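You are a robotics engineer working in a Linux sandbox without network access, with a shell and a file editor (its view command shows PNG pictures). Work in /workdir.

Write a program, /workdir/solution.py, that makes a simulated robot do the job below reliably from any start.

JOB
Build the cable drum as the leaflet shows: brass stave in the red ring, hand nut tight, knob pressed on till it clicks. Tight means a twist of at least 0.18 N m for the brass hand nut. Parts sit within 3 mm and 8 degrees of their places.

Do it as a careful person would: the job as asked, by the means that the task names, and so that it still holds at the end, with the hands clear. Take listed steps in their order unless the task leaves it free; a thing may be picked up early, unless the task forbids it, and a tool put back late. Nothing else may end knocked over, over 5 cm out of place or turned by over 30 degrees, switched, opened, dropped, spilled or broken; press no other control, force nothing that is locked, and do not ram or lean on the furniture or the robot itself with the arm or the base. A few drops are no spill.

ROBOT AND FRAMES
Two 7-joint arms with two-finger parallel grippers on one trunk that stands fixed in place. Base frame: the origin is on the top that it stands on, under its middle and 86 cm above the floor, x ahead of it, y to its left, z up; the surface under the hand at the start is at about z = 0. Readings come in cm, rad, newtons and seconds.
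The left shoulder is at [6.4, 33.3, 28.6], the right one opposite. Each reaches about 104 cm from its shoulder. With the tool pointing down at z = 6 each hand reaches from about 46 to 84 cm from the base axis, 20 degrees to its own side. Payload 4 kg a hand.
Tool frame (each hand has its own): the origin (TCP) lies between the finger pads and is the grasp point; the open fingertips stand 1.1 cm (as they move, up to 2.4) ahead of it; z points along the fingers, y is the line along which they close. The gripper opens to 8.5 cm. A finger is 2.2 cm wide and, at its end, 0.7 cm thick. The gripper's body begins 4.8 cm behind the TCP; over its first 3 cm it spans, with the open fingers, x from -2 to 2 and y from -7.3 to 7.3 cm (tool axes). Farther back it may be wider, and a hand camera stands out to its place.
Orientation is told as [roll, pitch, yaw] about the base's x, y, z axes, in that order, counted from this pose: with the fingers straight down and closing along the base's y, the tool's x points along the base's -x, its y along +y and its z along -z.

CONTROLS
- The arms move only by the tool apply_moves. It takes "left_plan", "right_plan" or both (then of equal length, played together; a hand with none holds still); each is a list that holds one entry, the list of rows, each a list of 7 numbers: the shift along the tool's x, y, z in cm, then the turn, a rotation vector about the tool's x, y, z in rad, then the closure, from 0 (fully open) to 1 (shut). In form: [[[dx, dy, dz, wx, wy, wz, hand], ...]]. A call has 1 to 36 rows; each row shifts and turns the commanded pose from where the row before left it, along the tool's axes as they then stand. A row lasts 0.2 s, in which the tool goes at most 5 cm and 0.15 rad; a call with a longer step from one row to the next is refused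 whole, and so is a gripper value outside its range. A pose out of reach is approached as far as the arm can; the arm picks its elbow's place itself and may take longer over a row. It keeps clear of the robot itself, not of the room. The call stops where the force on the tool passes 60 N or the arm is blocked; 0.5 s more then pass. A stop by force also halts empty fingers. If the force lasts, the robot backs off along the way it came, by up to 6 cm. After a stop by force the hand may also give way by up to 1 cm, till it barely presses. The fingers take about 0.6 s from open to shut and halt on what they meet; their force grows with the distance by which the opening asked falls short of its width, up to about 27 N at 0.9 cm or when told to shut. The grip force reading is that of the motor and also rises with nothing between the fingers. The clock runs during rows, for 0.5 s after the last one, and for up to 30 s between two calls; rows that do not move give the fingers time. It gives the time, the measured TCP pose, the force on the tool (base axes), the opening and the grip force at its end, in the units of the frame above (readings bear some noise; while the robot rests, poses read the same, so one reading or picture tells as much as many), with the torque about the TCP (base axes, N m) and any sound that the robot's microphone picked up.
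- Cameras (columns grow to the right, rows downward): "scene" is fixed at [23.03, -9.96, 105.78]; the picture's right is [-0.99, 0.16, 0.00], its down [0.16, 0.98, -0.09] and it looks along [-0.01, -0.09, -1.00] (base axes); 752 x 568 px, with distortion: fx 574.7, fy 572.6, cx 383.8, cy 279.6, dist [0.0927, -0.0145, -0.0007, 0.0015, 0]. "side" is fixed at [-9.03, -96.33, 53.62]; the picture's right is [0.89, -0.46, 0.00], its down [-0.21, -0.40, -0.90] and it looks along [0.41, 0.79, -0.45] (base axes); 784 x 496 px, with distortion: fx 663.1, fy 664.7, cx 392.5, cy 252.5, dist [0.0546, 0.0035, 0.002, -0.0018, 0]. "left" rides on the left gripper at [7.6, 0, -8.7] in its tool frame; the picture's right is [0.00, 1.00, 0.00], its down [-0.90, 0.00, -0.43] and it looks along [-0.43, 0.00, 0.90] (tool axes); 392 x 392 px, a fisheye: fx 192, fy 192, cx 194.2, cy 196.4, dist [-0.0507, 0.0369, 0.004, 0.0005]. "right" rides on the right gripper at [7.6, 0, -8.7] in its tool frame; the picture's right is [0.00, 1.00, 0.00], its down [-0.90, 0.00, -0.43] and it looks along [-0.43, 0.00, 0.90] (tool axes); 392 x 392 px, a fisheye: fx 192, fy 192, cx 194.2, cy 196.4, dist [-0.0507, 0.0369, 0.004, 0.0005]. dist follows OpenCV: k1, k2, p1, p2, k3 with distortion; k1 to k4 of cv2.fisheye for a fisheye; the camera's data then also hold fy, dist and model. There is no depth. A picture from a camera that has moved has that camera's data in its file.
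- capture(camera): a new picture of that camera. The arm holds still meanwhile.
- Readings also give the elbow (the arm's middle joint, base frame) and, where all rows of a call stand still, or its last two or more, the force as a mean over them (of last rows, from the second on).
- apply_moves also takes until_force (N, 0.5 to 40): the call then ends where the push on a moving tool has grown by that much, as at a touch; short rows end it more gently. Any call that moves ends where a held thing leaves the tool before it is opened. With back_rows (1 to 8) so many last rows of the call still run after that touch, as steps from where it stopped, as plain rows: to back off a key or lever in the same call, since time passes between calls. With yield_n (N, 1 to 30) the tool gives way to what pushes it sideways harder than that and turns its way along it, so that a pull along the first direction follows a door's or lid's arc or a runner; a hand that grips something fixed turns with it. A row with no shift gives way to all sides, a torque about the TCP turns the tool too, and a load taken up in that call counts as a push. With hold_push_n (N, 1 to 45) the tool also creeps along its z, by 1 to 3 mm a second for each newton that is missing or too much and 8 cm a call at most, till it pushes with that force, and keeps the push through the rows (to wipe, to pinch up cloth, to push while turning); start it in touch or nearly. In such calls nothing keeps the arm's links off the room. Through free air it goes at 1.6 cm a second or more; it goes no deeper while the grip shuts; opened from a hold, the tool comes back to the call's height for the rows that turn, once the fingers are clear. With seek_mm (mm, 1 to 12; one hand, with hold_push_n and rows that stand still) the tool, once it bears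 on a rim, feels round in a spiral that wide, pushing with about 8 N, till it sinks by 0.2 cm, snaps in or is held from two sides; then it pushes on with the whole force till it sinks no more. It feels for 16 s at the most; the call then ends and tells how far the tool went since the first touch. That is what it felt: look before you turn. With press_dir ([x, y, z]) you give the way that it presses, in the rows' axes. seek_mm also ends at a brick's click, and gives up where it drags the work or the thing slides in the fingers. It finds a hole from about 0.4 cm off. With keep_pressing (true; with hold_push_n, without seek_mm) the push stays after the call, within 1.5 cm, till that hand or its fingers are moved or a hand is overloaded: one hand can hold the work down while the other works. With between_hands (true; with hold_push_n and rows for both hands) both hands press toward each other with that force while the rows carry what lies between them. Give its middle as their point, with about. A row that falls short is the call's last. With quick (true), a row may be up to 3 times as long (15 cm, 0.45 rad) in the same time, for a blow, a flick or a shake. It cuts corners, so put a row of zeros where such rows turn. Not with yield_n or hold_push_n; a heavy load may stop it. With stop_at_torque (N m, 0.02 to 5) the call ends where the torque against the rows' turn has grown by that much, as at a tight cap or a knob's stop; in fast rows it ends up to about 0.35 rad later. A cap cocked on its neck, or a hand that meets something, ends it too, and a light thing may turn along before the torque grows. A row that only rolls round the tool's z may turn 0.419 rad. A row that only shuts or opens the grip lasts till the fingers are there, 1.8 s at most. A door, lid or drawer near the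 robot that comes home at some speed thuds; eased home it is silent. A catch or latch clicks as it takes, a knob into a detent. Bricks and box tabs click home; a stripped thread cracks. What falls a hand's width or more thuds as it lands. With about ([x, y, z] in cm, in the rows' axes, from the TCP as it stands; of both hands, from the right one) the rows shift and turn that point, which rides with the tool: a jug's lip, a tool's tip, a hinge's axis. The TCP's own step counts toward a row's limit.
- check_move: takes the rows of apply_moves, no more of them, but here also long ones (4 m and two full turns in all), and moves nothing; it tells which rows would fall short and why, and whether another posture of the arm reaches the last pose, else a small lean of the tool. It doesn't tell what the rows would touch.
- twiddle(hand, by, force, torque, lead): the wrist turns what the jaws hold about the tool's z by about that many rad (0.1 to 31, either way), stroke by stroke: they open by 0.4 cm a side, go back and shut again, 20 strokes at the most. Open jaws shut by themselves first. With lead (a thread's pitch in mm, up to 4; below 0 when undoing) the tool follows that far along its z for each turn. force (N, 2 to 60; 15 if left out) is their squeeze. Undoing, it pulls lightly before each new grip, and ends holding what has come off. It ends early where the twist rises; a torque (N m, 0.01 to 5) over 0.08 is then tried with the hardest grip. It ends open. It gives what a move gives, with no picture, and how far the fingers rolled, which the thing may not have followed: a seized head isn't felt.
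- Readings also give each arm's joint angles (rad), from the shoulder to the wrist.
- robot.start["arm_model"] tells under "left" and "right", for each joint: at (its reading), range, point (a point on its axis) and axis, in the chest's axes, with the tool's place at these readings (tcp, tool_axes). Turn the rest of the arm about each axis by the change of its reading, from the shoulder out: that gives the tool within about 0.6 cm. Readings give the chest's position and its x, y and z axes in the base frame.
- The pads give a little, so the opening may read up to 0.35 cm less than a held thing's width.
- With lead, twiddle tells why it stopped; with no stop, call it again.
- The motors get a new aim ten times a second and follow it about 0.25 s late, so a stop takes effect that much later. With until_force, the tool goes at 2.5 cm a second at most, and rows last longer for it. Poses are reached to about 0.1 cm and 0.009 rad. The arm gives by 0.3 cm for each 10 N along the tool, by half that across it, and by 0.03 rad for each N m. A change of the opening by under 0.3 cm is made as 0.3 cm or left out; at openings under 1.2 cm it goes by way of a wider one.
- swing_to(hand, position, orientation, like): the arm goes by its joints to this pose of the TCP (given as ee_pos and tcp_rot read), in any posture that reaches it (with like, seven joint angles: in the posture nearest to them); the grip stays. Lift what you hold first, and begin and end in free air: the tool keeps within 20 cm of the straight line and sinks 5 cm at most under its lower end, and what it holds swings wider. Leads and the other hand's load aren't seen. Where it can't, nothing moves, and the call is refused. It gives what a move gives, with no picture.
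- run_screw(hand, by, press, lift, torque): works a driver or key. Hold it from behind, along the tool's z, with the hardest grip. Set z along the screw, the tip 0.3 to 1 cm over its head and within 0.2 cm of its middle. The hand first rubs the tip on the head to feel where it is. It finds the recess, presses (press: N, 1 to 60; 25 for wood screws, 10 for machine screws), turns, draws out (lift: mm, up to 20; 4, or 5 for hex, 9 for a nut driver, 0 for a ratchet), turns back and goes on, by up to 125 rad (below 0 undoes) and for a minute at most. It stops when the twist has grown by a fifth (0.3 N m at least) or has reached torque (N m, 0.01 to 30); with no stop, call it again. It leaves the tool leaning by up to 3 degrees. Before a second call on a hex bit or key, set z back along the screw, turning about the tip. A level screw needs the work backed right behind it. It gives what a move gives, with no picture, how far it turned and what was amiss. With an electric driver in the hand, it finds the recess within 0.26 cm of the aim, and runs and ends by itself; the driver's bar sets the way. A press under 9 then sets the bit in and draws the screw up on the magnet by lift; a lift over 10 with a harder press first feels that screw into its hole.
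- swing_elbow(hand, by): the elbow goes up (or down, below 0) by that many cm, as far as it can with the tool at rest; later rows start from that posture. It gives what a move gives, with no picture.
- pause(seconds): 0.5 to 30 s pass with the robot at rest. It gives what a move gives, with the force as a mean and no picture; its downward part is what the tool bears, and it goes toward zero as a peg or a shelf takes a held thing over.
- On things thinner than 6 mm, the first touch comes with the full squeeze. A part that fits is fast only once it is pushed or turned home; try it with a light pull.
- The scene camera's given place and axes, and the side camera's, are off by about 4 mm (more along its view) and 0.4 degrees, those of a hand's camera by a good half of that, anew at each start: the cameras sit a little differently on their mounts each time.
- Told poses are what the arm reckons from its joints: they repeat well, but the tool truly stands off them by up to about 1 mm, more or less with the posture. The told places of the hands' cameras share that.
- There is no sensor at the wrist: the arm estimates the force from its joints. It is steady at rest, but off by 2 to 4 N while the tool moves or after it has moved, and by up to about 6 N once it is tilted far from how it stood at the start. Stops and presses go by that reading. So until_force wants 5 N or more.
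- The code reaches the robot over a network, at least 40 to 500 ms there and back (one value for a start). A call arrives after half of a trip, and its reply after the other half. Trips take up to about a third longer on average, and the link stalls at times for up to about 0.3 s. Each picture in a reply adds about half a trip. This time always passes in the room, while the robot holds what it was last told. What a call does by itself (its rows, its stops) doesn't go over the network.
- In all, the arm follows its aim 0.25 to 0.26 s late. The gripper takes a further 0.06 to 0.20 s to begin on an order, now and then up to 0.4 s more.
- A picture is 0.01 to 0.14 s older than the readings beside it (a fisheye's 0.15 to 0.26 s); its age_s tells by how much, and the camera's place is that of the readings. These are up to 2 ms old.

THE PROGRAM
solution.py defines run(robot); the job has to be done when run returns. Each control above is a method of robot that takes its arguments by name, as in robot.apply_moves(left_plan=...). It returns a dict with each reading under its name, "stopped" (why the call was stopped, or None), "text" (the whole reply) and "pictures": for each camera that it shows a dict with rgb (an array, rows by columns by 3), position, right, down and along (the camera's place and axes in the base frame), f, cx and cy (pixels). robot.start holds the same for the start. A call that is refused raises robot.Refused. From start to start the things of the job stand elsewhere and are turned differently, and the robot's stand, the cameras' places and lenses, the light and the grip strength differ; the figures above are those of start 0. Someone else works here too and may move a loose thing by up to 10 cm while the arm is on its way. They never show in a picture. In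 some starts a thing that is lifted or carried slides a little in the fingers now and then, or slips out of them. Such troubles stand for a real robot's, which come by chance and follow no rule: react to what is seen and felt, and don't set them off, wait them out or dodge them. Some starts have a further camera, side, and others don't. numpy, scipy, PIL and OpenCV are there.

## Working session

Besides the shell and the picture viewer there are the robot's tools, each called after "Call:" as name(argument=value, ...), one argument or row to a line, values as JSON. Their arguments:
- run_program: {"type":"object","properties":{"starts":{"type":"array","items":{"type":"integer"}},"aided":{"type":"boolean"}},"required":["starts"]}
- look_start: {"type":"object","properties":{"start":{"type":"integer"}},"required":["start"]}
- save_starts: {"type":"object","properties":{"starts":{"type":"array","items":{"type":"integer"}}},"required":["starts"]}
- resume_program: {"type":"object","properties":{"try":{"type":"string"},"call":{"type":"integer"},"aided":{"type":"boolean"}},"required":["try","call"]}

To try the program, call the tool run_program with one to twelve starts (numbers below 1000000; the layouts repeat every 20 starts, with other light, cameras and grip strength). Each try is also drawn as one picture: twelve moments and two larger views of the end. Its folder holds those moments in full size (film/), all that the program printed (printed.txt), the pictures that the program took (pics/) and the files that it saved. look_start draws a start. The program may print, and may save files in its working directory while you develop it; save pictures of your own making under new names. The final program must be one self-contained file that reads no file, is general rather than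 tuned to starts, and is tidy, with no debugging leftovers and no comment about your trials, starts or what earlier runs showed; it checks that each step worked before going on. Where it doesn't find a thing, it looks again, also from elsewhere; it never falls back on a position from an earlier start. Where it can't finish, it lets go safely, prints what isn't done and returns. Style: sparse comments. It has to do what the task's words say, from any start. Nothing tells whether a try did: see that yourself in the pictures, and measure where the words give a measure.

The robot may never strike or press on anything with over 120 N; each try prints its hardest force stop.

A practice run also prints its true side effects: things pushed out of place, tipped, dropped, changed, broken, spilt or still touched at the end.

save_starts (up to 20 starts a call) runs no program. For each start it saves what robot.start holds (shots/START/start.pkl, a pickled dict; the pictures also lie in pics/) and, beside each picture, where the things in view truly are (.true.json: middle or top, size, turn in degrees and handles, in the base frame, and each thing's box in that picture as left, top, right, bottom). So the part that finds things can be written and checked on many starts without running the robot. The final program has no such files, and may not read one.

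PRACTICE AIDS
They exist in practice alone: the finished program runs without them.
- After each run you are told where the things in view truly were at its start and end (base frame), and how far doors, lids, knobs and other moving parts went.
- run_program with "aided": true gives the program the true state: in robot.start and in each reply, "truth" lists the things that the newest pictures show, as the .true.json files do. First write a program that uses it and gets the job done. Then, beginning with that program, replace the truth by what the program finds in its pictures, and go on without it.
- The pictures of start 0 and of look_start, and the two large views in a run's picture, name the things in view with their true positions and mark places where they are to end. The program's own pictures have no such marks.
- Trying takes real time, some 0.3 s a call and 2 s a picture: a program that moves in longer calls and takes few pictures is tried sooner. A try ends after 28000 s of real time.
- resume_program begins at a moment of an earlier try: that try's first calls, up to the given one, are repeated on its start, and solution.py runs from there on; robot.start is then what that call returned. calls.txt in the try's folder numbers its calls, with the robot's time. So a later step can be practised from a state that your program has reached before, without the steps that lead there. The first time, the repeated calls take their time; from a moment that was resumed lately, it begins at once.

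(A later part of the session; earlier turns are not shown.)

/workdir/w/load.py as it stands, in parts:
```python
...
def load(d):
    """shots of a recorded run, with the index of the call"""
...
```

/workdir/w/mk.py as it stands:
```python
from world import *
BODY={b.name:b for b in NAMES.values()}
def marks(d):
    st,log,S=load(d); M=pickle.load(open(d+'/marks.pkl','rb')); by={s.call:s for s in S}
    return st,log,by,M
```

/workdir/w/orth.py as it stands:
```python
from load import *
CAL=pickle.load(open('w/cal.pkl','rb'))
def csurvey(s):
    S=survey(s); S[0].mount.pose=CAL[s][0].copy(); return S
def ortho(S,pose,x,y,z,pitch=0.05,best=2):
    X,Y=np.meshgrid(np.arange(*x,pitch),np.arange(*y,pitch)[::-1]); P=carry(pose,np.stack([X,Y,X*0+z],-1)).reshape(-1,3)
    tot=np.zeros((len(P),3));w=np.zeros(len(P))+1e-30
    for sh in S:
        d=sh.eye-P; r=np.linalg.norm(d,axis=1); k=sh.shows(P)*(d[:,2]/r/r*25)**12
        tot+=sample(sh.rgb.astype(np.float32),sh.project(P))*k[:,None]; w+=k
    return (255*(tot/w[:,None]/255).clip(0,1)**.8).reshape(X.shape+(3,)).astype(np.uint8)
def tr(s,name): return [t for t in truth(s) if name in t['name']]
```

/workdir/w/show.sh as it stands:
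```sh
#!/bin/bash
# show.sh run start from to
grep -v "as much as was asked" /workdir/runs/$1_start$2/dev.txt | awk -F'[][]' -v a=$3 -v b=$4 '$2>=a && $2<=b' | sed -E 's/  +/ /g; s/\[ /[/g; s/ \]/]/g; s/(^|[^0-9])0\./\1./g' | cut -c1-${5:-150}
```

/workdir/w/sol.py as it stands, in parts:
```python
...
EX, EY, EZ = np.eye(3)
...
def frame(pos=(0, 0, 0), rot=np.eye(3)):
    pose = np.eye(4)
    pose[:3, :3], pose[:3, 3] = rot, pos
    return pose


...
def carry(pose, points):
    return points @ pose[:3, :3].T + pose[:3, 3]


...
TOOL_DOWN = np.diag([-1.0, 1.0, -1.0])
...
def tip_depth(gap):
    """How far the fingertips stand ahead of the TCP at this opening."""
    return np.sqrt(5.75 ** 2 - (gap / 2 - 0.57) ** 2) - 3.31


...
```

```bash
cd /workdir && w/show.sh 010 8 316 500 140 | grep -v "drum d" | grep -v "stopped in row.*changed by"; echo; echo ---- start 3; grep -n "TAKE\|TROUBLE\|seated False\|MOVED\|down to\|held gap" runs/010_start3/dev.txt | sed -n '26,80p' | sed -E 's/  +/ /g' | cut -d: -f2- | cut -c1-130
```

```text
[316] load d [-.57 -.03 .69] [-.4 -14.3 2.7] sup [.32 .4 .43 .43] SLID | err [.34 .23 -.86] tilt 14.3/1 dyaw 11.3
[318] down to [.04 -.06 1.45] F [1.3 .5 .9] 
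[328] seated True dz .09 sup .58 | err [.09 -.02 .04] tilt .2/0 dyaw -.3
[328] TAKE crank arm [33.05 1.75 3.25] tilt 0 cost 3.6 lean 15 w 2.5/4.3 left t 591.0
[332] part d [-. -.05 -.] merit .54 sup .60 | err [.05 -.1 -.05] tilt .0/0 dyaw .1
[335] part d [.02 .02 -.] merit .49 sup .54 | err [.07 -.08 -.05] tilt .0/0 dyaw -.2
[339] held gap 2.33
[343] load d [-.1 .01 .38] [-.4 -4.1 1.2] sup [.57 .8 .81 .8] SLID | err [-.02 -.02 -.46] tilt 4.0/0 dyaw -.1
[346] load d [. -. .] [-. -.1 .1] sup [.82 .83 .83 .83] loose dz .03 | err [-.01 -.09 -.41] tilt .2/4 dyaw -.4
[348] down to [-.02 .03 .24] F [-.2 2.8 -.2] 
[352] seated True dz -.25 sup .40 | err [-.01 -.37 .1] tilt .0/15 dyaw -.1
[352] TAKE washer [19.16 6.27 2.] tilt 0 cost 3.4 lean 15 w 2.6/4.4 left t 641.7
[356] part d [.06 .01 .] merit .43 sup .66 | err [.02 -.02 .] tilt .0/0
[359] part d [.02 .06 -.] merit .35 sup .54 | err [.04 .04 .] tilt .0/0
[363] held gap 2.6
[366] load d [.12 .02 .03] [. . -.] sup [.65 .67 .72 .73] loose dz -.17 | err [.02 -.01 -.03] tilt .2/0
[369] load d [-.11 . .2] [-. -12.4 .] sup [.67 .78 .78 .77] SLID | err [.02 -.01 -.23] tilt 12.5/0
[371] down to [-.02 -.02 .16] F [.3 1.4 .9] 
[375] seated True dz .17 sup .60 | err [.01 -.06 .08] tilt .0/6
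[375] TAKE hand nut [16.28 2.69 .99] tilt 15 cost 2.6 lean 0 w 3.2/5.0 left t 678.6
[379] part d [.14 -.14 .] merit .29 sup .51 | err [.22 -.15 -.01] tilt 15.4/15
[382] part d [-.18 .14 .] merit .44 sup .58 | err [.05 -.01 -.01] tilt 15.6/15
[386] held gap 3.15
[389] load d [-.02 .04 -.] [-. .1 .] sup [.54 .61 .59 .56] loose dz .18 | err [.03 -.01 .04] tilt .2/3
[392] load d [.12 .01 -.08] [. 5.6 -.3] sup [.52 .65 .64 .64] SLID | err [-.08 -.01 .02] tilt 5.6/3
[394] down to [-.07 -.02 1.34] F [-.1 -.2 -.2] 
[397] load d [-.04 .01 .] [-. .1 .] sup [.7 .73 .73 .73] loose dz .13 | err [-.06 -.01 .04] tilt .1/1
[399] down to [-.01 .08 .8] F [-.3 . 1.2] 
[403] seated True dz .73 sup .45 | err [.06 -.08 .03] tilt .0/0
[410] roll None q7 1.85 z 16.83 F [-.5 -.2 9.7] T [.17 .28 .25] gap 3.15
[415] roll None q7 2.04 z 16.75 F [-1.8 1.5 12.8] T [.11 .2 .12] gap 3.15
[420] roll None q7 2.09 z 16.60 F [-1.4 1.6 13.9] T [.12 .04 .07] gap 3.2
[425] roll None q7 2.13 z 16.48 F [-2. -.4 11.8] T [.23 .24 .2] gap 3.2
[430] roll None q7 2.12 z 16.38 F [-1. 1.1 13.9] T [.05 .12 .08] gap 3.15
[435] roll None q7 2.13 z 16.26 F [-4.2 .4 15.] T [.13 -.02 .19] gap 3.08
[440] roll None q7 2.11 z 16.36 F [-3.7 2.8 11.4] T [-.02 .08 .1] gap 3.12
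[445] roll None q7 2.11 z 16.25 F [-1. -1. 11.7] T [.09 .3 .26] gap 3.12
[450] roll None q7 2.10 z 16.14 F [-.3 1.1 10.5] T [.06 .16 .14] gap 3.12
[455] roll None q7 2.10 z 16.14 F [-1.2 .6 10.7] T [.16 .18 .23] gap 3.12
[460] stopped stopped in row 6 (left hand): the torque grew by the amount asked; the commanded pose is now the measured one
[460] roll stopped in row 6 (left hand): the torque grew by the amount q7 .56 z 16.13 F [-1. .7 1.3] T [-.15 -.05 -.04] gap 3.08
[464] TAKE knob [30.23 6.7 2.79] tilt 0 cost 1.3 lean 0 w 3.0/4.8 left t 888.8
[469] part d [-.06 .06 -.] merit .37 sup .55 | err [-.03 .05 -.01] tilt .0/0
[472] part d [.04 -.12 -.] merit .36 sup .57 | err [.01 -.07 -.01] tilt .0/0
[476] held gap 2.95
[479] load d [-.08 .02 -.] [. .2 .] sup [.8 .83 .81 .81] loose dz .02 | err [.01 .02 -.04] tilt .1/0
[482] load d [. -. -.] [. .2 -.] sup [.8 .81 .81 .75] loose dz -.16 | err [-.03 -.04 -.06] tilt .6/0
[484] down to [.02 -.05 .13] F [. -.4 2.9] 
[488] seated True dz -.05 sup .68 | err [-.03 -. -.16] tilt .0/0
[496] heard snap

---- start 3
[258] held gap 3.48
[271] TAKE bearing [35.66 7.46 0.5 ] tilt 0 cost 2.8 lean 0 w 3.5/5.3 left t 511.2
[282] held gap 3.43
[291] down to [-0. 0.01 -0.05] F [-0.4 0.1 0.2] 
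[308] TAKE collar [9.04 0.24 0.68] tilt 0 cost 4.5 lean 30 w 2.6/4.4 right t 608.9
[320] held gap 2.55
[334] TAKE collar [35.79 7.64 0.68] tilt 0 cost 3.0 lean 15 w 2.6/4.4 left t 673.5
[345] held gap 2.55
[353] down to [ 0.06 -0.02 -0.04] F [-1.8 1.3 -0.2] 
[363] TAKE sprocket [22.82 8.41 1.65] tilt 0 cost 3.1 lean 0 w 2.9/4.7 left t 715.1
[374] held gap 2.89
[383] down to [ 0.04 -0.08 -0.02] F [-1.6 1.1 -0.3] 
[387] TAKE crank arm [16.42 -2.38 2.45] tilt 0 cost 4.0 lean 0 w 2.5/4.3 left t 747.0
[398] held gap 2.29
[406] down to [0.13 0.04 0.33] F [-1.8 -0.4 -1.9] 
[416] seated False dz -0.71 sup 0.47 | err [ 0.13 0.24 -0.35] tilt 0.1/15 dyaw 0.8
[416] TAKE crank arm [35.23 17.14 12.85] tilt 0 cost 5.2 lean 30 w 2.5/4.3 left t 788.4
[427] held gap 2.31
[433] TROUBLE the drum is not where it was (merit 0.41 gap 2.31)
[433] TROUBLE there is no place to lay the crank arm down (merit 0.41 gap 2.31)
```

```bash
cd /workdir && cat w/world.py; python3 - <<'E'
import pickle
st,log=pickle.load(open('runs/010_start8/rec.pkl','rb'))
for n,kw,o in log[::-1]:
    if not isinstance(o,str) and o.get('truth'):
        for t in o['truth']: 
            if t['name']!='silver stave': print({k:v for k,v in t.items() if k not in('box','boxes')})
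        break
for n,kw,o in log[-12:]:
    print(n,{k:v for k,v in kw.items() if 'plan' not in k}, o.get('text','')[:600].replace('\n',' | ') if n!='capture' and kw.get('hold_push_n') else '')
E
```

```text
from orth import *
NAMES={'flanged drum shaft':BASE,'brass stave':BRASS_STAVE,'silver stave':SILVER_STAVE,'long sleeve':SLEEVE,'top flange':FLANGE,'red ball bearing':BEARING,'blue collar':COLLAR,'drum sprocket':SPROCKET,'orange crank arm':CRANK,'thick washer':WASHER,'brass hand nut':NUT,'black crank knob':KNOB}
def flatpose(t):
    b=NAMES[t['name']]; return frame(t['centre'])@spin(np.radians(t['yaw']))@frame(-b.middle)
{'name': 'flanged drum shaft', 'centre': [31.3, 29.9, 7.4], 'size': [13.0, 13.0, 14.7], 'yaw': 76.0, 'tilt': 0, 'foot_top_z': [0.0, 14.7]}
{'name': 'brass stave', 'centre': [35.4, 28.9, 3.7], 'size': [1.4, 1.4, 6.8], 'yaw': -118.0, 'tilt': 0, 'foot_top_z': [0.3, 7.1]}
{'name': 'long sleeve', 'centre': [31.3, 29.8, 3.7], 'size': [2.6, 2.6, 5.0], 'yaw': -15.0, 'tilt': 0, 'foot_top_z': [1.2, 6.2]}
{'name': 'top flange', 'centre': [31.4, 29.9, 7.3], 'size': [12.0, 12.0, 2.2], 'yaw': 135.0, 'tilt': 0, 'foot_top_z': [6.2, 8.4]}
{'name': 'red ball bearing', 'centre': [31.4, 29.9, 8.9], 'size': [3.5, 3.5, 1.0], 'yaw': -101.0, 'tilt': 0, 'foot_top_z': [8.4, 9.4]}
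{'name': 'blue collar', 'centre': [31.4, 29.9, 10.1], 'size': [2.6, 2.6, 1.4], 'yaw': 168.0, 'tilt': 0, 'foot_top_z': [9.4, 10.8]}
{'name': 'drum sprocket', 'centre': [31.3, 29.9, 11.5], 'size': [4.8, 5.5, 1.3], 'yaw': -105.0, 'tilt': 0, 'foot_top_z': [10.8, 12.1]}
{'name': 'orange crank arm', 'centre': [32.0, 32.7, 13.5], 'size': [8.2, 2.8, 2.9], 'yaw': 76.0, 'tilt': 0, 'foot_top_z': [12.1, 15.0]}
{'name': 'thick washer', 'centre': [31.3, 29.8, 13.2], 'size': [2.6, 2.6, 0.4], 'yaw': -122.0, 'tilt': 0, 'foot_top_z': [13.0, 13.4]}
{'name': 'brass hand nut', 'centre': [31.3, 29.9, 14.2], 'size': [3.2, 3.2, 1.6], 'yaw': 102.0, 'tilt': 0, 'foot_top_z': [13.4, 15.0]}
{'name': 'black crank knob', 'centre': [32.8, 35.7, 14.8], 'size': [3.0, 3.0, 3.6], 'yaw': -35.0, 'tilt': 0, 'foot_top_z': [13.0, 16.6]}
capture {'camera': 'left'} 
apply_moves {} 
apply_moves {} 
pause {'seconds': 0.5} 
capture {'camera': 'left'} 
apply_moves {'until_force': 6} 
apply_moves {'hold_push_n': 15} time: 932.8 | left_ee_pos: [32.87, 35.68, 19.04] | left_tcp_rot: [-0.002, 0.005, 2.623] | left_wrist_force: [-1.5, 0.9, 14.5] | left_mean force: [-1.42, 0.95, 13.53] | left_torque: [-0.02, 0.14, 0.28] | left_finger_gap: 0.0 | left_grasp_force: 45.2 | left_joint angles: [-0.106, 0.073, 0.0, 2.211, -0.002, 0.853, 0.627] | left_elbow: [8.99, 33.9, 70.52] | right_ee_pos: [-11.8, -24.2, 28.41] | right_tcp_rot: [-0.096, -0.031, 1.831] | right_wrist_force: [0.6, 0.7, 0.6] | right_mean force: [0.6, 0.8, 0.48] | right_torque: [-0.07, 0.2, 0.06] | right_finger_gap: 8.53 | right_grasp_force: 0.0 | right_joint angles: [2.175, -0.209, -0.4
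apply_moves {'hold_push_n': 25} time: 934.7 | left_ee_pos: [32.88, 35.7, 19.02] | left_tcp_rot: [-0.002, 0.007, 2.621] | left_wrist_force: [-3.0, -0.8, 24.7] | left_mean force: [-2.97, -0.72, 23.89] | left_torque: [-0.08, 0.19, 0.29] | left_finger_gap: 0.0 | left_grasp_force: 44.4 | left_joint angles: [-0.108, 0.072, 0.002, 2.213, -0.005, 0.85, 0.632] | left_elbow: [9.0, 33.9, 70.59] | right_ee_pos: [-11.81, -24.21, 28.41] | right_tcp_rot: [-0.096, -0.031, 1.831] | right_wrist_force: [0.6, 0.9, 0.5] | right_mean force: [0.57, 0.77, 0.48] | right_torque: [-0.1, 0.21, 0.05] | right_finger_gap: 8.53 | right_grasp_force: 0.1 | right_joint angles: [2.175, -0.209,
apply_moves {'hold_push_n': 35} time: 936.5 | left_ee_pos: [32.88, 35.72, 18.92] | left_tcp_rot: [-0.002, 0.009, 2.621] | left_wrist_force: [-5.4, -0.6, 34.3] | left_mean force: [-5.25, -0.56, 33.16] | left_torque: [-0.1, 0.25, 0.26] | left_finger_gap: 0.0 | left_grasp_force: 44.9 | left_joint angles: [-0.108, 0.075, 0.002, 2.215, -0.005, 0.845, 0.634] | left_elbow: [9.01, 33.9, 70.5] | right_ee_pos: [-11.81, -24.21, 28.4] | right_tcp_rot: [-0.098, -0.031, 1.831] | right_wrist_force: [0.5, 0.8, 0.5] | right_mean force: [0.6, 0.78, 0.5] | right_torque: [-0.09, 0.19, 0.05] | right_finger_gap: 8.53 | right_grasp_force: 0.1 | right_joint angles: [2.175, -0.209, 
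apply_moves {} 
pause {'seconds': 0.5} 
capture {'camera': 'left'} 
```

```bash
cd /workdir && cat runs/010_start8/printed.txt | head; python3 - <<'E'
import pickle
st,log=pickle.load(open('runs/010_start8/rec.pkl','rb'))
for i,(n,kw,o) in enumerate(log[403:463],404):
    if n=='capture' or i>420 and i<444: continue
    r=kw.get('left_plan',[[[0]*7]])[0]
    print(i,n[:5],len(r),'roll %.2f'%sum(x[5] for x in r),{k[:6]:v for k,v in kw.items() if 'plan' not in k},o['time'],o['left_ee_pos'],o['left_wrist_force'],o['left_torque'],o['left_finger_gap'],o['left_grasp_force'],o['left_joint angles'][6])
st,log=pickle.load(open('runs/010_start4/rec.pkl','rb'))
for i,(n,kw,o) in enumerate(log,1):
    if 'stop_at_torque' in kw:
        side='left' if 'left_plan' in kw else 'right'
        print(i,o['stopped'],o[side+'_ee_pos'],o[side+'_wrist_force'],o[side+'_torque'],o[side+'_joint angles'])
E
```

```text
calls 499 sim 938.8 real 2849 robot 2004
404 apply 1 roll 0.00 {} 721.8 [31.35, 29.74, 20.67] [0.4, -0.1, 0.6] [0.1, 0.21, -0.14] 4.35 0.1 2.053
405 swing 1 roll 0.00 {'hand': 'left', 'positi': [31.36060377323484, 29.81211101658554, 21.028922795085535], 'like': [0.11402147746004676, 0.006897012704540018, -0.004672636672355512, 2.200884911193411, -3.8213307862466905e-05, 0.9338849385570374, -1.6896856827731819], 'orient': [9.992007221626409e-16, -2.220446049250313e-16, -1.5707963267948966]} 733.5 [31.37, 29.79, 21.03] [-0.1, 0.0, 0.2] [-0.02, -0.02, 0.11] 4.35 0.0 -1.693
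406 pause 1 roll 0.00 {'second': 0.5} 734.7 [31.37, 29.79, 21.04] [0.0, -0.1, 0.2] [-0.01, -0.01, 0.11] 4.35 0.1 -1.693
408 apply 5 roll 0.00 {'until_': 8} 737.4 [31.31, 29.82, 16.82] [-0.3, -0.6, 1.3] [0.06, -0.06, 0.24] 4.35 0.0 -1.682
409 apply 1 roll 0.00 {} 738.6 [31.35, 29.84, 16.91] [0.8, -0.1, 1.9] [-0.02, -0.04, 0.13] 3.15 54.9 -1.684
410 apply 12 roll 3.60 {'hold_p': 12, 'stop_a': 0.3} 746.5 [31.34, 29.89, 16.83] [-0.5, -0.2, 9.7] [0.17, 0.28, 0.25] 3.15 55.3 1.848
411 apply 1 roll 0.00 {} 748.0 [31.34, 29.89, 16.82] [1.0, -0.5, 1.1] [0.16, 0.2, 0.21] 4.45 0.0 1.848
412 apply 9 roll -3.60 {} 751.5 [31.37, 29.81, 16.46] [1.0, 0.4, 0.8] [-0.04, 0.16, 0.1] 4.45 0.0 -0.864
413 apply 1 roll 0.01 {'until_': 8} 752.4 [31.29, 29.88, 16.75] [0.9, -0.2, 0.7] [0.07, 0.1, 0.01] 4.45 0.1 -0.866
414 apply 1 roll 0.00 {} 753.7 [31.36, 29.91, 16.85] [0.2, -0.2, 4.2] [0.04, 0.16, 0.04] 3.15 54.8 -0.869
415 apply 12 roll 3.60 {'hold_p': 12, 'stop_a': 0.3} 759.7 [31.31, 29.85, 16.75] [-1.8, 1.5, 12.8] [0.11, 0.2, 0.12] 3.15 54.9 2.035
416 apply 1 roll 0.00 {} 761.2 [31.3, 29.85, 16.75] [1.3, 0.8, 0.5] [0.06, 0.17, 0.09] 4.35 0.0 2.035
417 apply 9 roll -3.60 {} 764.6 [31.38, 29.91, 16.4] [-0.2, 0.3, -0.5] [0.11, 0.02, 0.17] 4.35 0.1 -0.508
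418 apply 1 roll -0.00 {'until_': 8} 765.5 [31.42, 29.83, 16.7] [-0.4, -0.1, 1.0] [0.12, 0.04, 0.08] 4.35 0.1 -0.51
419 apply 1 roll 0.00 {} 766.8 [31.35, 29.84, 16.69] [0.6, 0.5, 0.8] [0.12, 0.12, 0.13] 3.2 54.8 -0.51
420 apply 12 roll 3.60 {'hold_p': 12, 'stop_a': 0.3} 772.8 [31.38, 29.92, 16.6] [-1.4, 1.6, 13.9] [0.12, 0.04, 0.07] 3.2 55.2 2.094
444 apply 1 roll 0.00 {} 837.6 [31.37, 29.87, 16.37] [3.1, -0.8, 1.3] [0.04, -0.1, 0.08] 3.15 55.2 -0.496
445 apply 12 roll 3.60 {'hold_p': 12, 'stop_a': 0.3} 846.3 [31.36, 29.87, 16.25] [-1.0, -1.0, 11.7] [0.09, 0.3, 0.26] 3.12 55.0 2.112
446 apply 1 roll 0.00 {} 847.8 [31.35, 29.87, 16.24] [1.0, -0.3, 1.6] [0.04, 0.28, 0.24] 4.4 0.0 2.11
447 apply 9 roll -3.60 {} 851.2 [31.36, 29.91, 15.92] [-0.2, -0.1, 2.1] [0.07, 0.05, 0.18] 4.4 0.1 -0.489
448 apply 1 roll -0.00 {'until_': 8} 852.1 [31.31, 29.84, 16.26] [0.1, -0.5, 1.0] [0.1, 0.13, 0.07] 4.4 0.1 -0.501
449 apply 1 roll 0.00 {} 853.9 [31.36, 29.82, 16.28] [-0.8, 0.6, 0.7] [-0.03, -0.16, 0.12] 3.15 54.9 -0.506
450 apply 12 roll 3.60 {'hold_p': 12, 'stop_a': 0.3} 860.0 [31.35, 29.87, 16.14] [-0.3, 1.1, 10.5] [0.06, 0.16, 0.14] 3.12 54.4 2.1
451 apply 1 roll 0.00 {} 861.7 [31.35, 29.88, 16.13] [0.2, 0.0, 1.3] [0.04, 0.09, 0.11] 4.4 0.2 2.1
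452 apply 9 roll -3.60 {} 865.2 [31.37, 29.83, 15.78] [0.2, -0.4, 0.7] [0.09, 0.05, 0.11] 4.4 0.1 -0.496
453 apply 1 roll 0.00 {'until_': 8} 866.1 [31.3, 29.86, 16.21] [-0.1, -1.2, 2.2] [0.24, 0.07, 0.03] 4.4 0.1 -0.51
454 apply 1 roll 0.00 {} 867.4 [31.37, 29.82, 16.29] [1.7, -3.4, 0.7] [0.21, 0.14, 0.04] 3.15 54.7 -0.51
455 apply 12 roll 3.60 {'hold_p': 12, 'stop_a': 0.3} 874.3 [31.37, 29.88, 16.14] [-1.2, 0.6, 10.7] [0.16, 0.18, 0.23] 3.12 54.1 2.105
456 apply 1 roll 0.00 {} 875.8 [31.36, 29.88, 16.13] [-0.5, -1.0, 1.5] [0.12, 0.15, 0.19] 4.4 0.0 2.105
457 apply 9 roll -3.60 {} 879.2 [31.36, 29.86, 15.78] [0.6, 0.2, 1.1] [-0.11, 0.21, 0.12] 4.4 0.1 -0.51
458 apply 1 roll 0.00 {'until_': 8} 880.2 [31.31, 29.88, 16.2] [1.1, 0.6, 1.9] [-0.16, 0.29, 0.06] 4.4 0.1 -0.504
459 apply 1 roll 0.00 {} 881.4 [31.35, 29.88, 16.19] [1.0, -0.3, 1.9] [-0.08, 0.3, 0.1] 3.15 55.1 -0.504
460 apply 12 roll 3.60 {'hold_p': 12, 'stop_a': 0.3} 885.2 [31.36, 29.87, 16.13] [-1.0, 0.7, 1.3] [-0.15, -0.05, -0.04] 3.08 54.5 0.565
461 apply 1 roll 0.00 {} 886.5 [31.38, 29.87, 16.13] [-0.6, -0.2, 1.0] [-0.1, -0.1, 0.08] 4.4 0.1 0.562
462 apply 2 roll 0.00 {} 887.6 [31.34, 29.87, 20.15] [0.8, 0.1, 1.1] [0.0, 0.12, -0.02] 4.4 0.1 0.473
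463 pause 1 roll 0.00 {'second': 0.5} 888.8 [31.34, 29.89, 20.15] [0.7, 0.0, 1.3] [0.02, 0.09, 0.0] 4.4 0.1 0.473
421 None [35.41, 28.01, 16.79] [-1.7, -2.0, 13.9] [-0.19, 0.31, 0.07] [-0.374, 0.237, -0.628, 2.159, 0.19, 0.798, 1.656]
426 None [35.41, 27.99, 16.64] [-0.2, -3.1, 11.1] [0.13, 0.21, -0.03] [0.695, 0.201, 0.627, 2.192, -0.171, 0.794, 2.079]
431 stopped in row 8 (left hand): the torque grew by the amount asked; the commanded pose is now the measured one [35.47, 28.03, 16.66] [0.4, -0.9, -0.5] [0.05, 0.04, -0.09] [1.086, 0.3, 1.152, 2.204, -0.377, 0.846, 0.836]
```

```bash
cd /workdir && cat > w/a1.py <<'E'
from mk import *
import re
from scipy.spatial.transform import Rotation
np.set_printoptions(precision=2,suppress=True,linewidth=200)
def tool(o,side): return frame(o[side+'_ee_pos'],Rotation.from_euler('xyz',o[side+'_tcp_rot']).as_matrix()@TOOL_DOWN)
for s in range(12):
    d=f'runs/010_start{s}'; st,log=pickle.load(open(d+'/rec.pkl','rb')); L=open(d+'/dev.txt').read().split('\n')
    cur=None
    for l in L:
        m=re.match(r'\[(\d+)\] TAKE (\D+?) \[.*lean (\S+).* (left|right)',l)
        if m: cur=(m[2],m[4],int(m[1]),m[3])
        m=re.match(r'\[(\d+)\]  held gap (\S+)',l)
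        if m and cur[0]=='sprocket':
            c=int(m[1]); T=[t for n,kw,o in log[:c] if not isinstance(o,str) for t in o.get('truth') or [] if t['name']=='drum sprocket'][-1]
            o=log[c-2][2]; P=tool(o,cur[1]); print(s,c,'lean',cur[3],'closing vs yaw %.0f'%((np.degrees(np.arctan2(P[1,1],P[0,1]))-T['yaw'])%60),'gap',o[cur[1]+'_finger_gap'],m[2],'tilt',T['tilt'],'tipz %.2f'%(carry(P,EZ*tip_depth(2.7))[2]-T['foot_top_z'][0]))
    for i,(n,kw,o) in enumerate(log,1):
        if not isinstance(o,str) and o.get('stopped') and 'left the tool' in o['stopped']:
            side='left' if 'left_plan' in kw or kw.get('hand')=='left' else 'right'
            prev=[x for x in log[:i-1] if x[0]!='capture'][-1][2]
            print('   SLIP',s,i,n,o['stopped'][:90],prev[side+'_ee_pos'],'->',o[side+'_ee_pos'],prev[side+'_finger_gap'],o[side+'_finger_gap'],prev[side+'_grasp_force'],o['time']-prev['time'])
E
python3 w/a1.py
```

```text
   SLIP 2 45 apply_moves stopped in row 6 (left hand): the held thing left the tool; the commanded pose is now the  [26.65, 26.55, 18.93] -> [33.23, 30.04, 22.82] 2.56 0.0 51.5 2.299999999999997
3 374 lean 0 closing vs yaw 45 gap 2.89 2.89 tilt 0 tipz -8.92
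4 281 lean 15 closing vs yaw 0 gap 2.6 2.6 tilt 0 tipz -8.61
5 294 lean 15 closing vs yaw 15 gap 2.88 2.88 tilt 0 tipz -8.86
5 355 lean 0 closing vs yaw 14 gap 2.88 2.88 tilt 0 tipz -9.85
5 415 lean 0 closing vs yaw 44 gap 2.88 2.88 tilt 0 tipz -9.85
5 475 lean 0 closing vs yaw 59 gap 2.84 2.6 tilt 0 tipz -9.89
5 535 lean 0 closing vs yaw 45 gap 2.88 2.88 tilt 0 tipz -9.81
5 566 lean 0 closing vs yaw 1 gap 2.6 2.6 tilt 0 tipz -9.85
   SLIP 5 567 swing_to stopped (left hand): the held thing left the tool; the commanded pose is now the measured  [33.29, 47.22, 13.6] -> [41.32, 30.56, 18.5] 2.6 0.0 48.5 2.5
7 295 lean 30 closing vs yaw 59 gap 2.59 2.59 tilt 2 tipz -8.45
   SLIP 7 354 apply_moves stopped in row 7 (right hand): the held thing left the tool; the commanded pose is now the [40.66, -42.64, 3.88] -> [39.91, -43.34, 13.51] 2.3 0.0 36.8 2.2000000000000455
8 299 lean 15 closing vs yaw 1 gap 2.6 2.6 tilt 0 tipz -8.67
11 561 lean 15 closing vs yaw 45 gap 2.89 2.89 tilt 0 tipz -8.67
```

```bash
cd /workdir && cat > w/a2.py <<'E'
import pickle,sys
def show(s,name,a,b,run='010'):
    st,log=pickle.load(open(f'runs/{run}_start{s}/rec.pkl','rb')); last=None
    for i,(n,kw,o) in enumerate(log[a-1:b],a):
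        if isinstance(o,str): continue
        T=[t for t in o.get('truth') or [] if t['name']==name]
        cur=[(t['centre'],t['tilt']) for t in T]
        if cur!=last: print(s,i,n[:5],o.get('time'),cur,o.get('heard') or '')
        last=cur
if __name__=='__main__':
    show(2,'long sleeve',40,70); show(2,'flanged drum shaft',44,46); show(5,'drum sprocket',294,580); show(7,'orange crank arm',352,365)
    show(0,'flanged drum shaft',1,70); show(9,'flanged drum shaft',1,70)
E
python3 w/a2.py | cut -c1-90 | awk 'NR<16 || NR>52'; sed -n '8,12p;40,58p' runs/010_start9/calls.txt | cut -c1-150
```

```text
2 40 apply 109.4 [([23.0, 26.8, 1.3], 90)] 
2 42 apply 112.3 [([22.9, 26.8, 1.3], 90)] 
2 43 apply 114.8 [([24.1, 26.7, 11.9], 90)] 
2 44 swing 120.0 [([25.0, 26.7, 16.5], 142)] 
2 45 apply 122.3 [([24.8, 31.1, 2.0], 76)] thud
2 46 pause 123.7 [([14.7, 52.2, 1.3], 88)] 
2 47 captu None [([9.6, 57.4, -61.9], 120)] 
2 48 apply 126.5 [([-10.1, -31.4, -60.1], 90)] thud, thud, thud
2 44 swing 120.0 [([32.6, 28.6, 7.4], 0)] 
5 294 apply 531.0 [([26.7, 19.7, 11.2], 0)] 
5 295 apply 533.0 [([35.6, 21.0, 17.2], 1)] 
5 296 apply 534.2 [([41.1, 22.4, 18.3], 1)] 
5 299 apply 537.7 [([41.1, 22.3, 16.3], 2)] 
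5 302 apply 540.8 [([41.1, 22.3, 15.9], 2)] 
5 303 apply 543.1 [([41.2, 22.4, 13.5], 2)] 
5 372 apply 648.2 [([41.3, 22.5, 13.8], 3)] 
5 373 apply 649.5 [([41.3, 22.5, 13.5], 3)] 
5 374 apply 650.6 [([41.3, 22.6, 14.2], 3)] 
5 377 apply 653.7 [([41.3, 22.6, 13.8], 3)] 
5 378 apply 655.0 [([41.4, 22.6, 13.6], 3)] 
5 379 apply 656.1 [([41.2, 22.6, 14.3], 3)] 
5 382 apply 659.6 [([41.3, 22.5, 13.8], 3)] 
5 383 apply 661.0 [([41.2, 22.5, 13.5], 3)] 
5 384 apply 662.9 [([41.3, 22.5, 14.1], 3)] 
5 385 pause 664.1 [([41.3, 22.6, 14.1], 3)] 
5 387 apply 666.3 [([41.3, 22.5, 13.8], 3)] 
5 388 apply 667.7 [([41.2, 22.5, 13.5], 3)] 
5 389 apply 669.3 [([41.5, 22.6, 14.2], 3)] 
5 390 pause 670.6 [([41.5, 22.5, 14.2], 3)] 
5 392 apply 673.0 [([41.2, 22.4, 13.8], 3)] 
5 393 apply 674.4 [([41.2, 22.5, 13.5], 3)] 
5 394 apply 676.2 [([41.2, 22.5, 18.4], 3)] 
5 395 apply 678.9 [([33.1, 47.2, 11.3], 3)] 
5 396 apply 684.7 [([33.2, 47.2, 0.7], 0)] 
5 414 apply 712.6 [([33.3, 47.2, 0.7], 0)] 
5 415 apply 715.0 [([33.2, 47.3, 11.2], 0)] 
5 416 swing 718.3 [([41.3, 22.5, 18.3], 0)] 
5 419 apply 722.0 [([41.3, 22.4, 16.0], 0)] 
5 422 apply 725.2 [([41.3, 22.4, 15.6], 0)] 
5 423 apply 727.4 [([41.3, 22.3, 13.5], 8)] 
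5 424 apply 728.5 [([41.3, 22.2, 14.1], 8)] 
5 427 apply 731.6 [([41.4, 22.2, 14.0], 1)] 
5 428 apply 733.0 [([41.4, 22.2, 13.6], 1)] 
5 429 apply 734.1 [([41.4, 22.2, 14.3], 0)] 
5 432 apply 737.5 [([41.4, 22.2, 13.9], 1)] 
5 433 apply 738.8 [([41.4, 22.2, 13.6], 0)] 
5 434 apply 739.9 [([41.4, 22.2, 14.3], 1)] 
5 437 apply 743.0 [([41.4, 22.2, 14.0], 0)] 
5 438 apply 744.4 [([41.4, 22.2, 13.6], 0)] 
5 439 apply 745.5 [([41.4, 22.2, 14.3], 1)] 
5 442 apply 749.0 [([41.5, 22.2, 13.9], 1)] 
5 443 apply 750.4 [([41.5, 22.3, 13.6], 1)] 
5 444 apply 752.0 [([41.4, 22.2, 14.3], 0)] 
5 447 apply 755.4 [([41.4, 22.3, 13.9], 1)] 
5 448 apply 756.8 [([41.5, 22.3, 13.6], 1)] 
5 449 apply 758.4 [([41.4, 22.3, 14.3], 1)] 
5 452 apply 762.1 [([41.5, 22.3, 13.9], 1)] 
5 453 apply 763.5 [([41.5, 22.3, 13.6], 1)] 
5 454 apply 765.3 [([41.4, 22.3, 18.5], 1)] 
5 455 apply 768.3 [([33.2, 46.9, 11.5], 1)] 
5 456 apply 774.0 [([33.2, 46.9, 0.7], 0)] 
5 475 apply 811.9 [([33.3, 47.0, 11.1], 0)] 
5 476 swing 814.8 [([41.3, 22.4, 18.3], 0)] 
5 479 apply 818.6 [([41.3, 22.4, 16.0], 0)] 
5 482 apply 822.0 [([41.4, 22.5, 15.5], 1)] 
5 483 apply 824.1 [([41.3, 22.4, 13.5], 1)] 
5 484 apply 825.2 [([41.4, 22.5, 14.1], 1)] 
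5 487 apply 828.3 [([41.4, 22.4, 13.8], 1)] 
5 488 apply 829.7 [([41.3, 22.4, 13.5], 1)] 
5 489 apply 830.8 [([41.4, 22.5, 14.2], 1)] 
5 490 pause 832.1 [([41.4, 22.4, 14.2], 1)] 
5 492 apply 834.1 [([41.3, 22.4, 13.7], 1)] 
5 493 apply 835.4 [([41.3, 22.4, 13.5], 1)] 
5 494 apply 836.5 [([41.4, 22.4, 14.2], 1)] 
5 495 pause 837.8 [([41.4, 22.5, 14.2], 1)] 
5 497 apply 839.8 [([41.3, 22.4, 13.7], 1)] 
5 498 apply 841.1 [([41.3, 22.4, 13.5], 1)] 
5 499 apply 842.2 [([41.4, 22.5, 14.2], 1)] 
5 500 pause 843.5 [([41.4, 22.5, 14.1], 1)] 
5 502 apply 845.7 [([41.3, 22.4, 13.8], 1)] 
5 503 apply 847.0 [([41.3, 22.5, 13.5], 1)] 
5 504 apply 848.6 [([41.3, 22.4, 14.2], 1)] 
5 505 pause 849.9 [([41.3, 22.4, 14.1], 1)] 
5 507 apply 852.2 [([41.3, 22.5, 13.7], 1)] 
5 508 apply 853.5 [([41.4, 22.5, 13.6], 1)] 
5 509 apply 855.1 [([41.4, 22.5, 14.3], 2)] 
5 512 apply 858.9 [([41.3, 22.5, 13.9], 2)] 
5 513 apply 860.3 [([41.3, 22.5, 13.5], 2)] 
5 514 apply 862.1 [([41.3, 22.5, 18.3], 2)] 
5 515 swing 865.6 [([33.3, 47.2, 11.2], 2)] 
5 516 apply 871.4 [([33.4, 47.3, 0.7], 0)] 
5 535 apply 902.4 [([33.3, 47.2, 11.1], 0)] 
5 536 swing 905.7 [([41.4, 22.4, 18.3], 0)] 
5 539 apply 909.3 [([41.3, 22.3, 16.0], 0)] 
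5 540 pause 910.6 [([41.4, 22.3, 16.1], 0)] 
5 542 apply 912.6 [([41.3, 22.4, 15.6], 0)] 
5 543 apply 914.9 [([41.3, 22.4, 13.3], 0)] 
5 544 apply 916.2 [([41.4, 22.4, 13.6], 1)] 
5 545 apply 918.0 [([41.3, 22.4, 17.8], 1)] 
5 546 apply 921.3 [([33.3, 47.1, 11.2], 1)] 
5 547 apply 927.0 [([33.2, 47.1, 0.7], 0)] 
5 565 apply 960.6 [([33.4, 46.9, 0.7], 0)] 
5 566 apply 963.0 [([33.3, 47.0, 11.2], 0)] 
5 567 swing 965.5 [([32.4, 33.6, 0.7], 0)] thud
7 352 apply 554.2 [([40.5, -42.5, 2.9], 7)] 
7 353 apply 555.8 [([40.6, -42.5, 2.9], 8)] 
7 354 apply 558.0 [([36.5, -39.7, 2.5], 0)] 
0 1 swing 4.9 [([32.2, -15.1, 7.4], 0)] 
0 56 swing 130.6 [([37.6, -16.3, 7.4], 0)] 
9 1 swing 4.9 [([34.0, 28.0, 7.4], 0)] 
9 10 apply 19.6 [([26.5, 33.9, 7.4], 0)] 
8 15.9 s capture
9 18.2 s apply_moves
10 19.6 s apply_moves
11 20.9 s pause
12 21.2 s capture
40 95.3 s apply_moves
41 96.7 s apply_moves
42 98.6 s apply_moves
43 100.8 s apply_moves
44 102.8 s apply_moves
45 104.1 s pause
46 104.4 s capture
47 106.3 s apply_moves
48 107.7 s pause
49 107.9 s capture
50 109.5 s apply_moves
51 116.4 s apply_moves
52 117.6 s apply_moves
53 121.0 s apply_moves
54 122.3 s pause
55 122.6 s capture
56 126.6 s apply_moves
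57 129.2 s apply_moves
58 130.5 s pause
```

View /workdir/runs/010_start2/film.png

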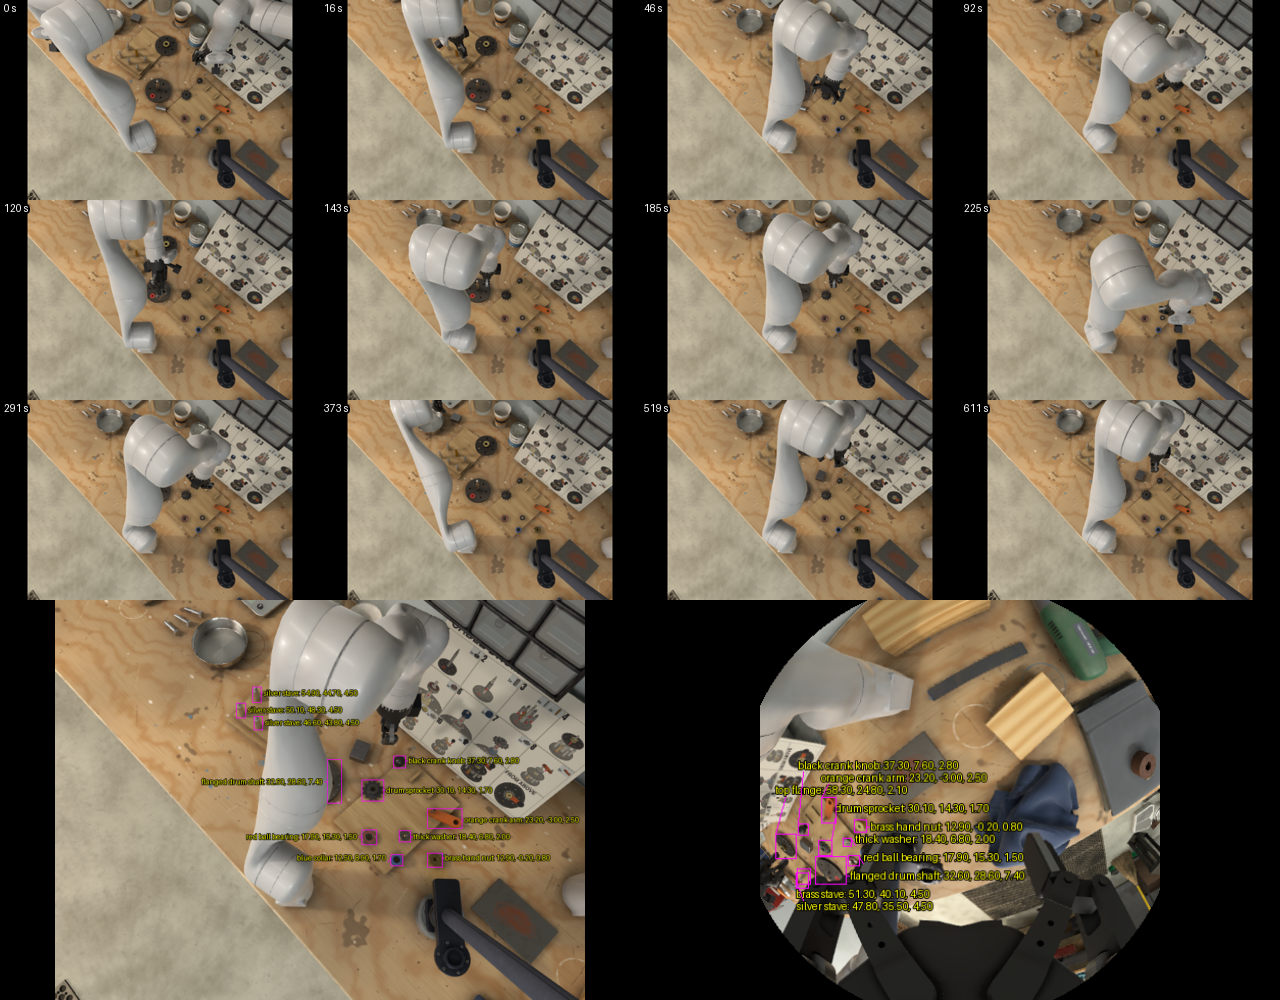

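```bash
cd /workdir && w/show.sh 010 5 283 345 130 | grep -v "stopped in row.*changed by"; grep -c TAKE runs/010_start*/dev.txt | tr '\n' ' ' | sed 's/runs.010_start//g; s/.dev.txt//g'
```

```text
[283] drum d [-.02 .] .2 sup .54 | err [.03 . -.08] tilt .0/0 dyaw -2.1
[283] seated True dz -.03 sup .47 | err [.03 . -.03] tilt .0/0
[283] TAKE sprocket [26.64 19.69 1.65] tilt 0 cost 3.1 lean 15 w 2.9/4.7 left t 513.0
[287] part d [-.03 -.03 .] merit .43 sup .64 | err [-.09 -.04 -.05] tilt .0/0 dyaw -.4
[290] part d [.04 .03 .] merit .36 sup .55 | err [-.05 -.01 -.05] tilt .0/0 dyaw -.4
[294] held gap 2.88
[298] load d [-.14 .04 .36] [-.2 1.8 .7] sup [.26 .37 .36 .34] SLID | err [.1 .06 -.32] tilt 1.9/1 dyaw -16.7
[298] drum d [. -.] -.3 sup .46 | err [.03 -. -.08] tilt .0/0 dyaw -2.4
[301] load d [-. . .] [-. -. .1] sup [.36 .37 .34 .33] loose dz -.07 | err [.16 .1 -.3] tilt .1/2 dyaw -16.6
[301] drum d [.01 .03] -.1 sup .49 | err [.04 .02 -.08] tilt .0/0 dyaw -2.5
[303] down to [.1 .02 1.75] F [1.5 -1.2 1.2] 
[306] load d [-. -.02 -.] [-.2 -. .9] sup [.39 .4 .38 .41] loose dz -.03 | err [.11 .03 -.39] tilt .2/2 dyaw -17.1
[306] drum d [-. .05] .6 sup .49 | err [.03 .08 -.08] tilt .0/0 dyaw -1.9
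[308] down to [-.03 . 1.87] F [1.8 -.2 1.1] 
[311] load d [. .01 .] [.4 -. -1.9] sup [.35 .36 .35 .32] loose dz -.04 | err [.16 .05 -.41] tilt .2/2 dyaw -15.1
[311] drum d [.03 -.01] .6 sup .52 | err [.07 .06 -.08] tilt .0/0 dyaw -1.3
[313] down to [.05 -.04 1.74] F [.2 .1 1.4] 
[316] load d [-. -.01 .] [-.6 . 2.6] sup [.37 .35 .21 .36] loose dz -.06 | err [.16 . -.35] tilt .4/2 dyaw -18.6
[316] drum d [.01 -.02] -.6 sup .52 | err [.07 .04 -.08] tilt .0/0 dyaw -1.9
[318] down to [.05 -.01 1.71] F [1. . .9] 
[321] load d [-.01 . -.] [. -.1 -.2] sup [.38 .39 .44 .41] loose dz -.03 | err [.09 .11 -.39] tilt .2/2 dyaw -18.0
[321] drum d [-.04 .03] .1 sup .49 | err [.03 .07 -.08] tilt .0/0 dyaw -1.8
[323] down to [.09 -.05 1.72] F [1.5 .2 1.4] 
[326] load d [-. -.01 -.] [.1 -.1 -.3] sup [.42 .42 .49 .47] loose dz -.04 | err [.1 .06 -.32] tilt .3/2 dyaw -17.1
[326] drum d [-. -.04] .3 sup .47 | err [.03 .03 -.08] tilt .0/0 dyaw -1.6
[328] down to [-.02 -.01 1.85] F [.5 1.1 .1] 
[331] load d [-. . -.] [. -.1 -.1] sup [.4 .39 .36 .37] loose dz .01 | err [.1 .07 -.38] tilt .2/2 dyaw -17.2
[331] drum d [.01 .03] -.4 sup .52 | err [.04 .07 -.08] tilt .0/0 dyaw -1.9
[333] down to [.09 -.01 1.72] F [1.1 .1 .1] 
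[333] TROUBLE the sprocket does not go on (merit .36 gap 2.56)
[344] FOUND sprocket [33.2 46.99 .65] from [33.22 47.12 .37] | err [-. -.01 -.05] tilt .0/0 dyaw .5
[344] TAKE sprocket [33.2 46.99 .65] tilt 0 cost 2.9 lean 0 w 2.9/4.7 left t 609.2
0:2 1:5 10:7 11:18 2:6 3:15 4:15 5:16 6:8 7:16 8:15 9:4 
```

```bash
cd /workdir && cat w/slides.py; python3 w/slides.py 010 | cut -c1-140 | head -60
```

```text
from mk import *
for d in sorted(sum([glob.glob(f'runs/{p}_start*') for p in sys.argv[1:]],[])):
    st,log,by,M=marks(d); out=[]; pick=None
    # readings at close: first apply_moves with closure 1 after a 'part' mark
    for tag,i,mount,things,n in M:
        if tag=='part':
            body=BODY[things[0][0]]; T=[t for t in log[i][2]['truth'] if NAMES.get(t['name']) is body]
            if not T: pick=None; continue
            t=min(T,key=lambda t:np.linalg.norm(carry(things[0][1],body.middle)-t['centre']))
            j=[j for j in range(i,min(i+6,len(log))) if log[j][0]=='apply_moves' and not isinstance(log[j][2],str) and list(log[j][1].values())[0][0][-1][6]==1]
            if j: h=by[i].cam; tool=toolpose(log[j[0]][2],h); pick=(local(tool,np.array(t['centre'])),inverse(tool)@things[0][1]); last=np.zeros(3); lt=0
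        if tag=='load' and pick:
            tool=by[i].carrier; T=[t for t in log[i][2]['truth'] if NAMES.get(t['name']) is body]
            if not T: continue
            t=min(T,key=lambda t:np.linalg.norm(carry(tool,pick[0])-t['centre'])); dd=local(tool,np.array(t['centre']))-pick[0]
            e=np.degrees(tilt(tool@pick[1])); e=min(e,180-e); dt=min(t['tilt'],180-t['tilt'])-e
            if np.linalg.norm((dd-last)[[0,2]])>.22 or abs(dt-lt)>3: out.append(f"{i}{body.name[:3]} d{dd.round(1)} t{e:.0f}>{t['tilt']} L{np.degrees(np.arctan2(pick[1][0,2],-pick[1][2,2])):.0f}".replace('  ',' ').replace('0.','.')); last=dd; lt=dt
    print(d[5:],'; '.join(out))
010_start0 
010_start1 
010_start10 
010_start11 126sle d[-.2 -. -. ] t12>173 L30
010_start2 
010_start3 429cra d[ . -. -.] t0>15 L30; 432cra d[ .1 -. -. ] t13>2 L30
010_start4 
010_start5 300spr d[ .1 -.  .2] t2>2 L15; 425spr d[ .2 -. -. ] t0>8 L-0; 430spr d[ .2 -. -. ] t8>0 L-0
010_start6 
010_start7 297spr d[.2 . .1] t0>2 L30
010_start8 99sil d[ . -.1 -. ] t2>6 L-15; 396han d[-. . -.] t6>1 L-0
010_start9 
```

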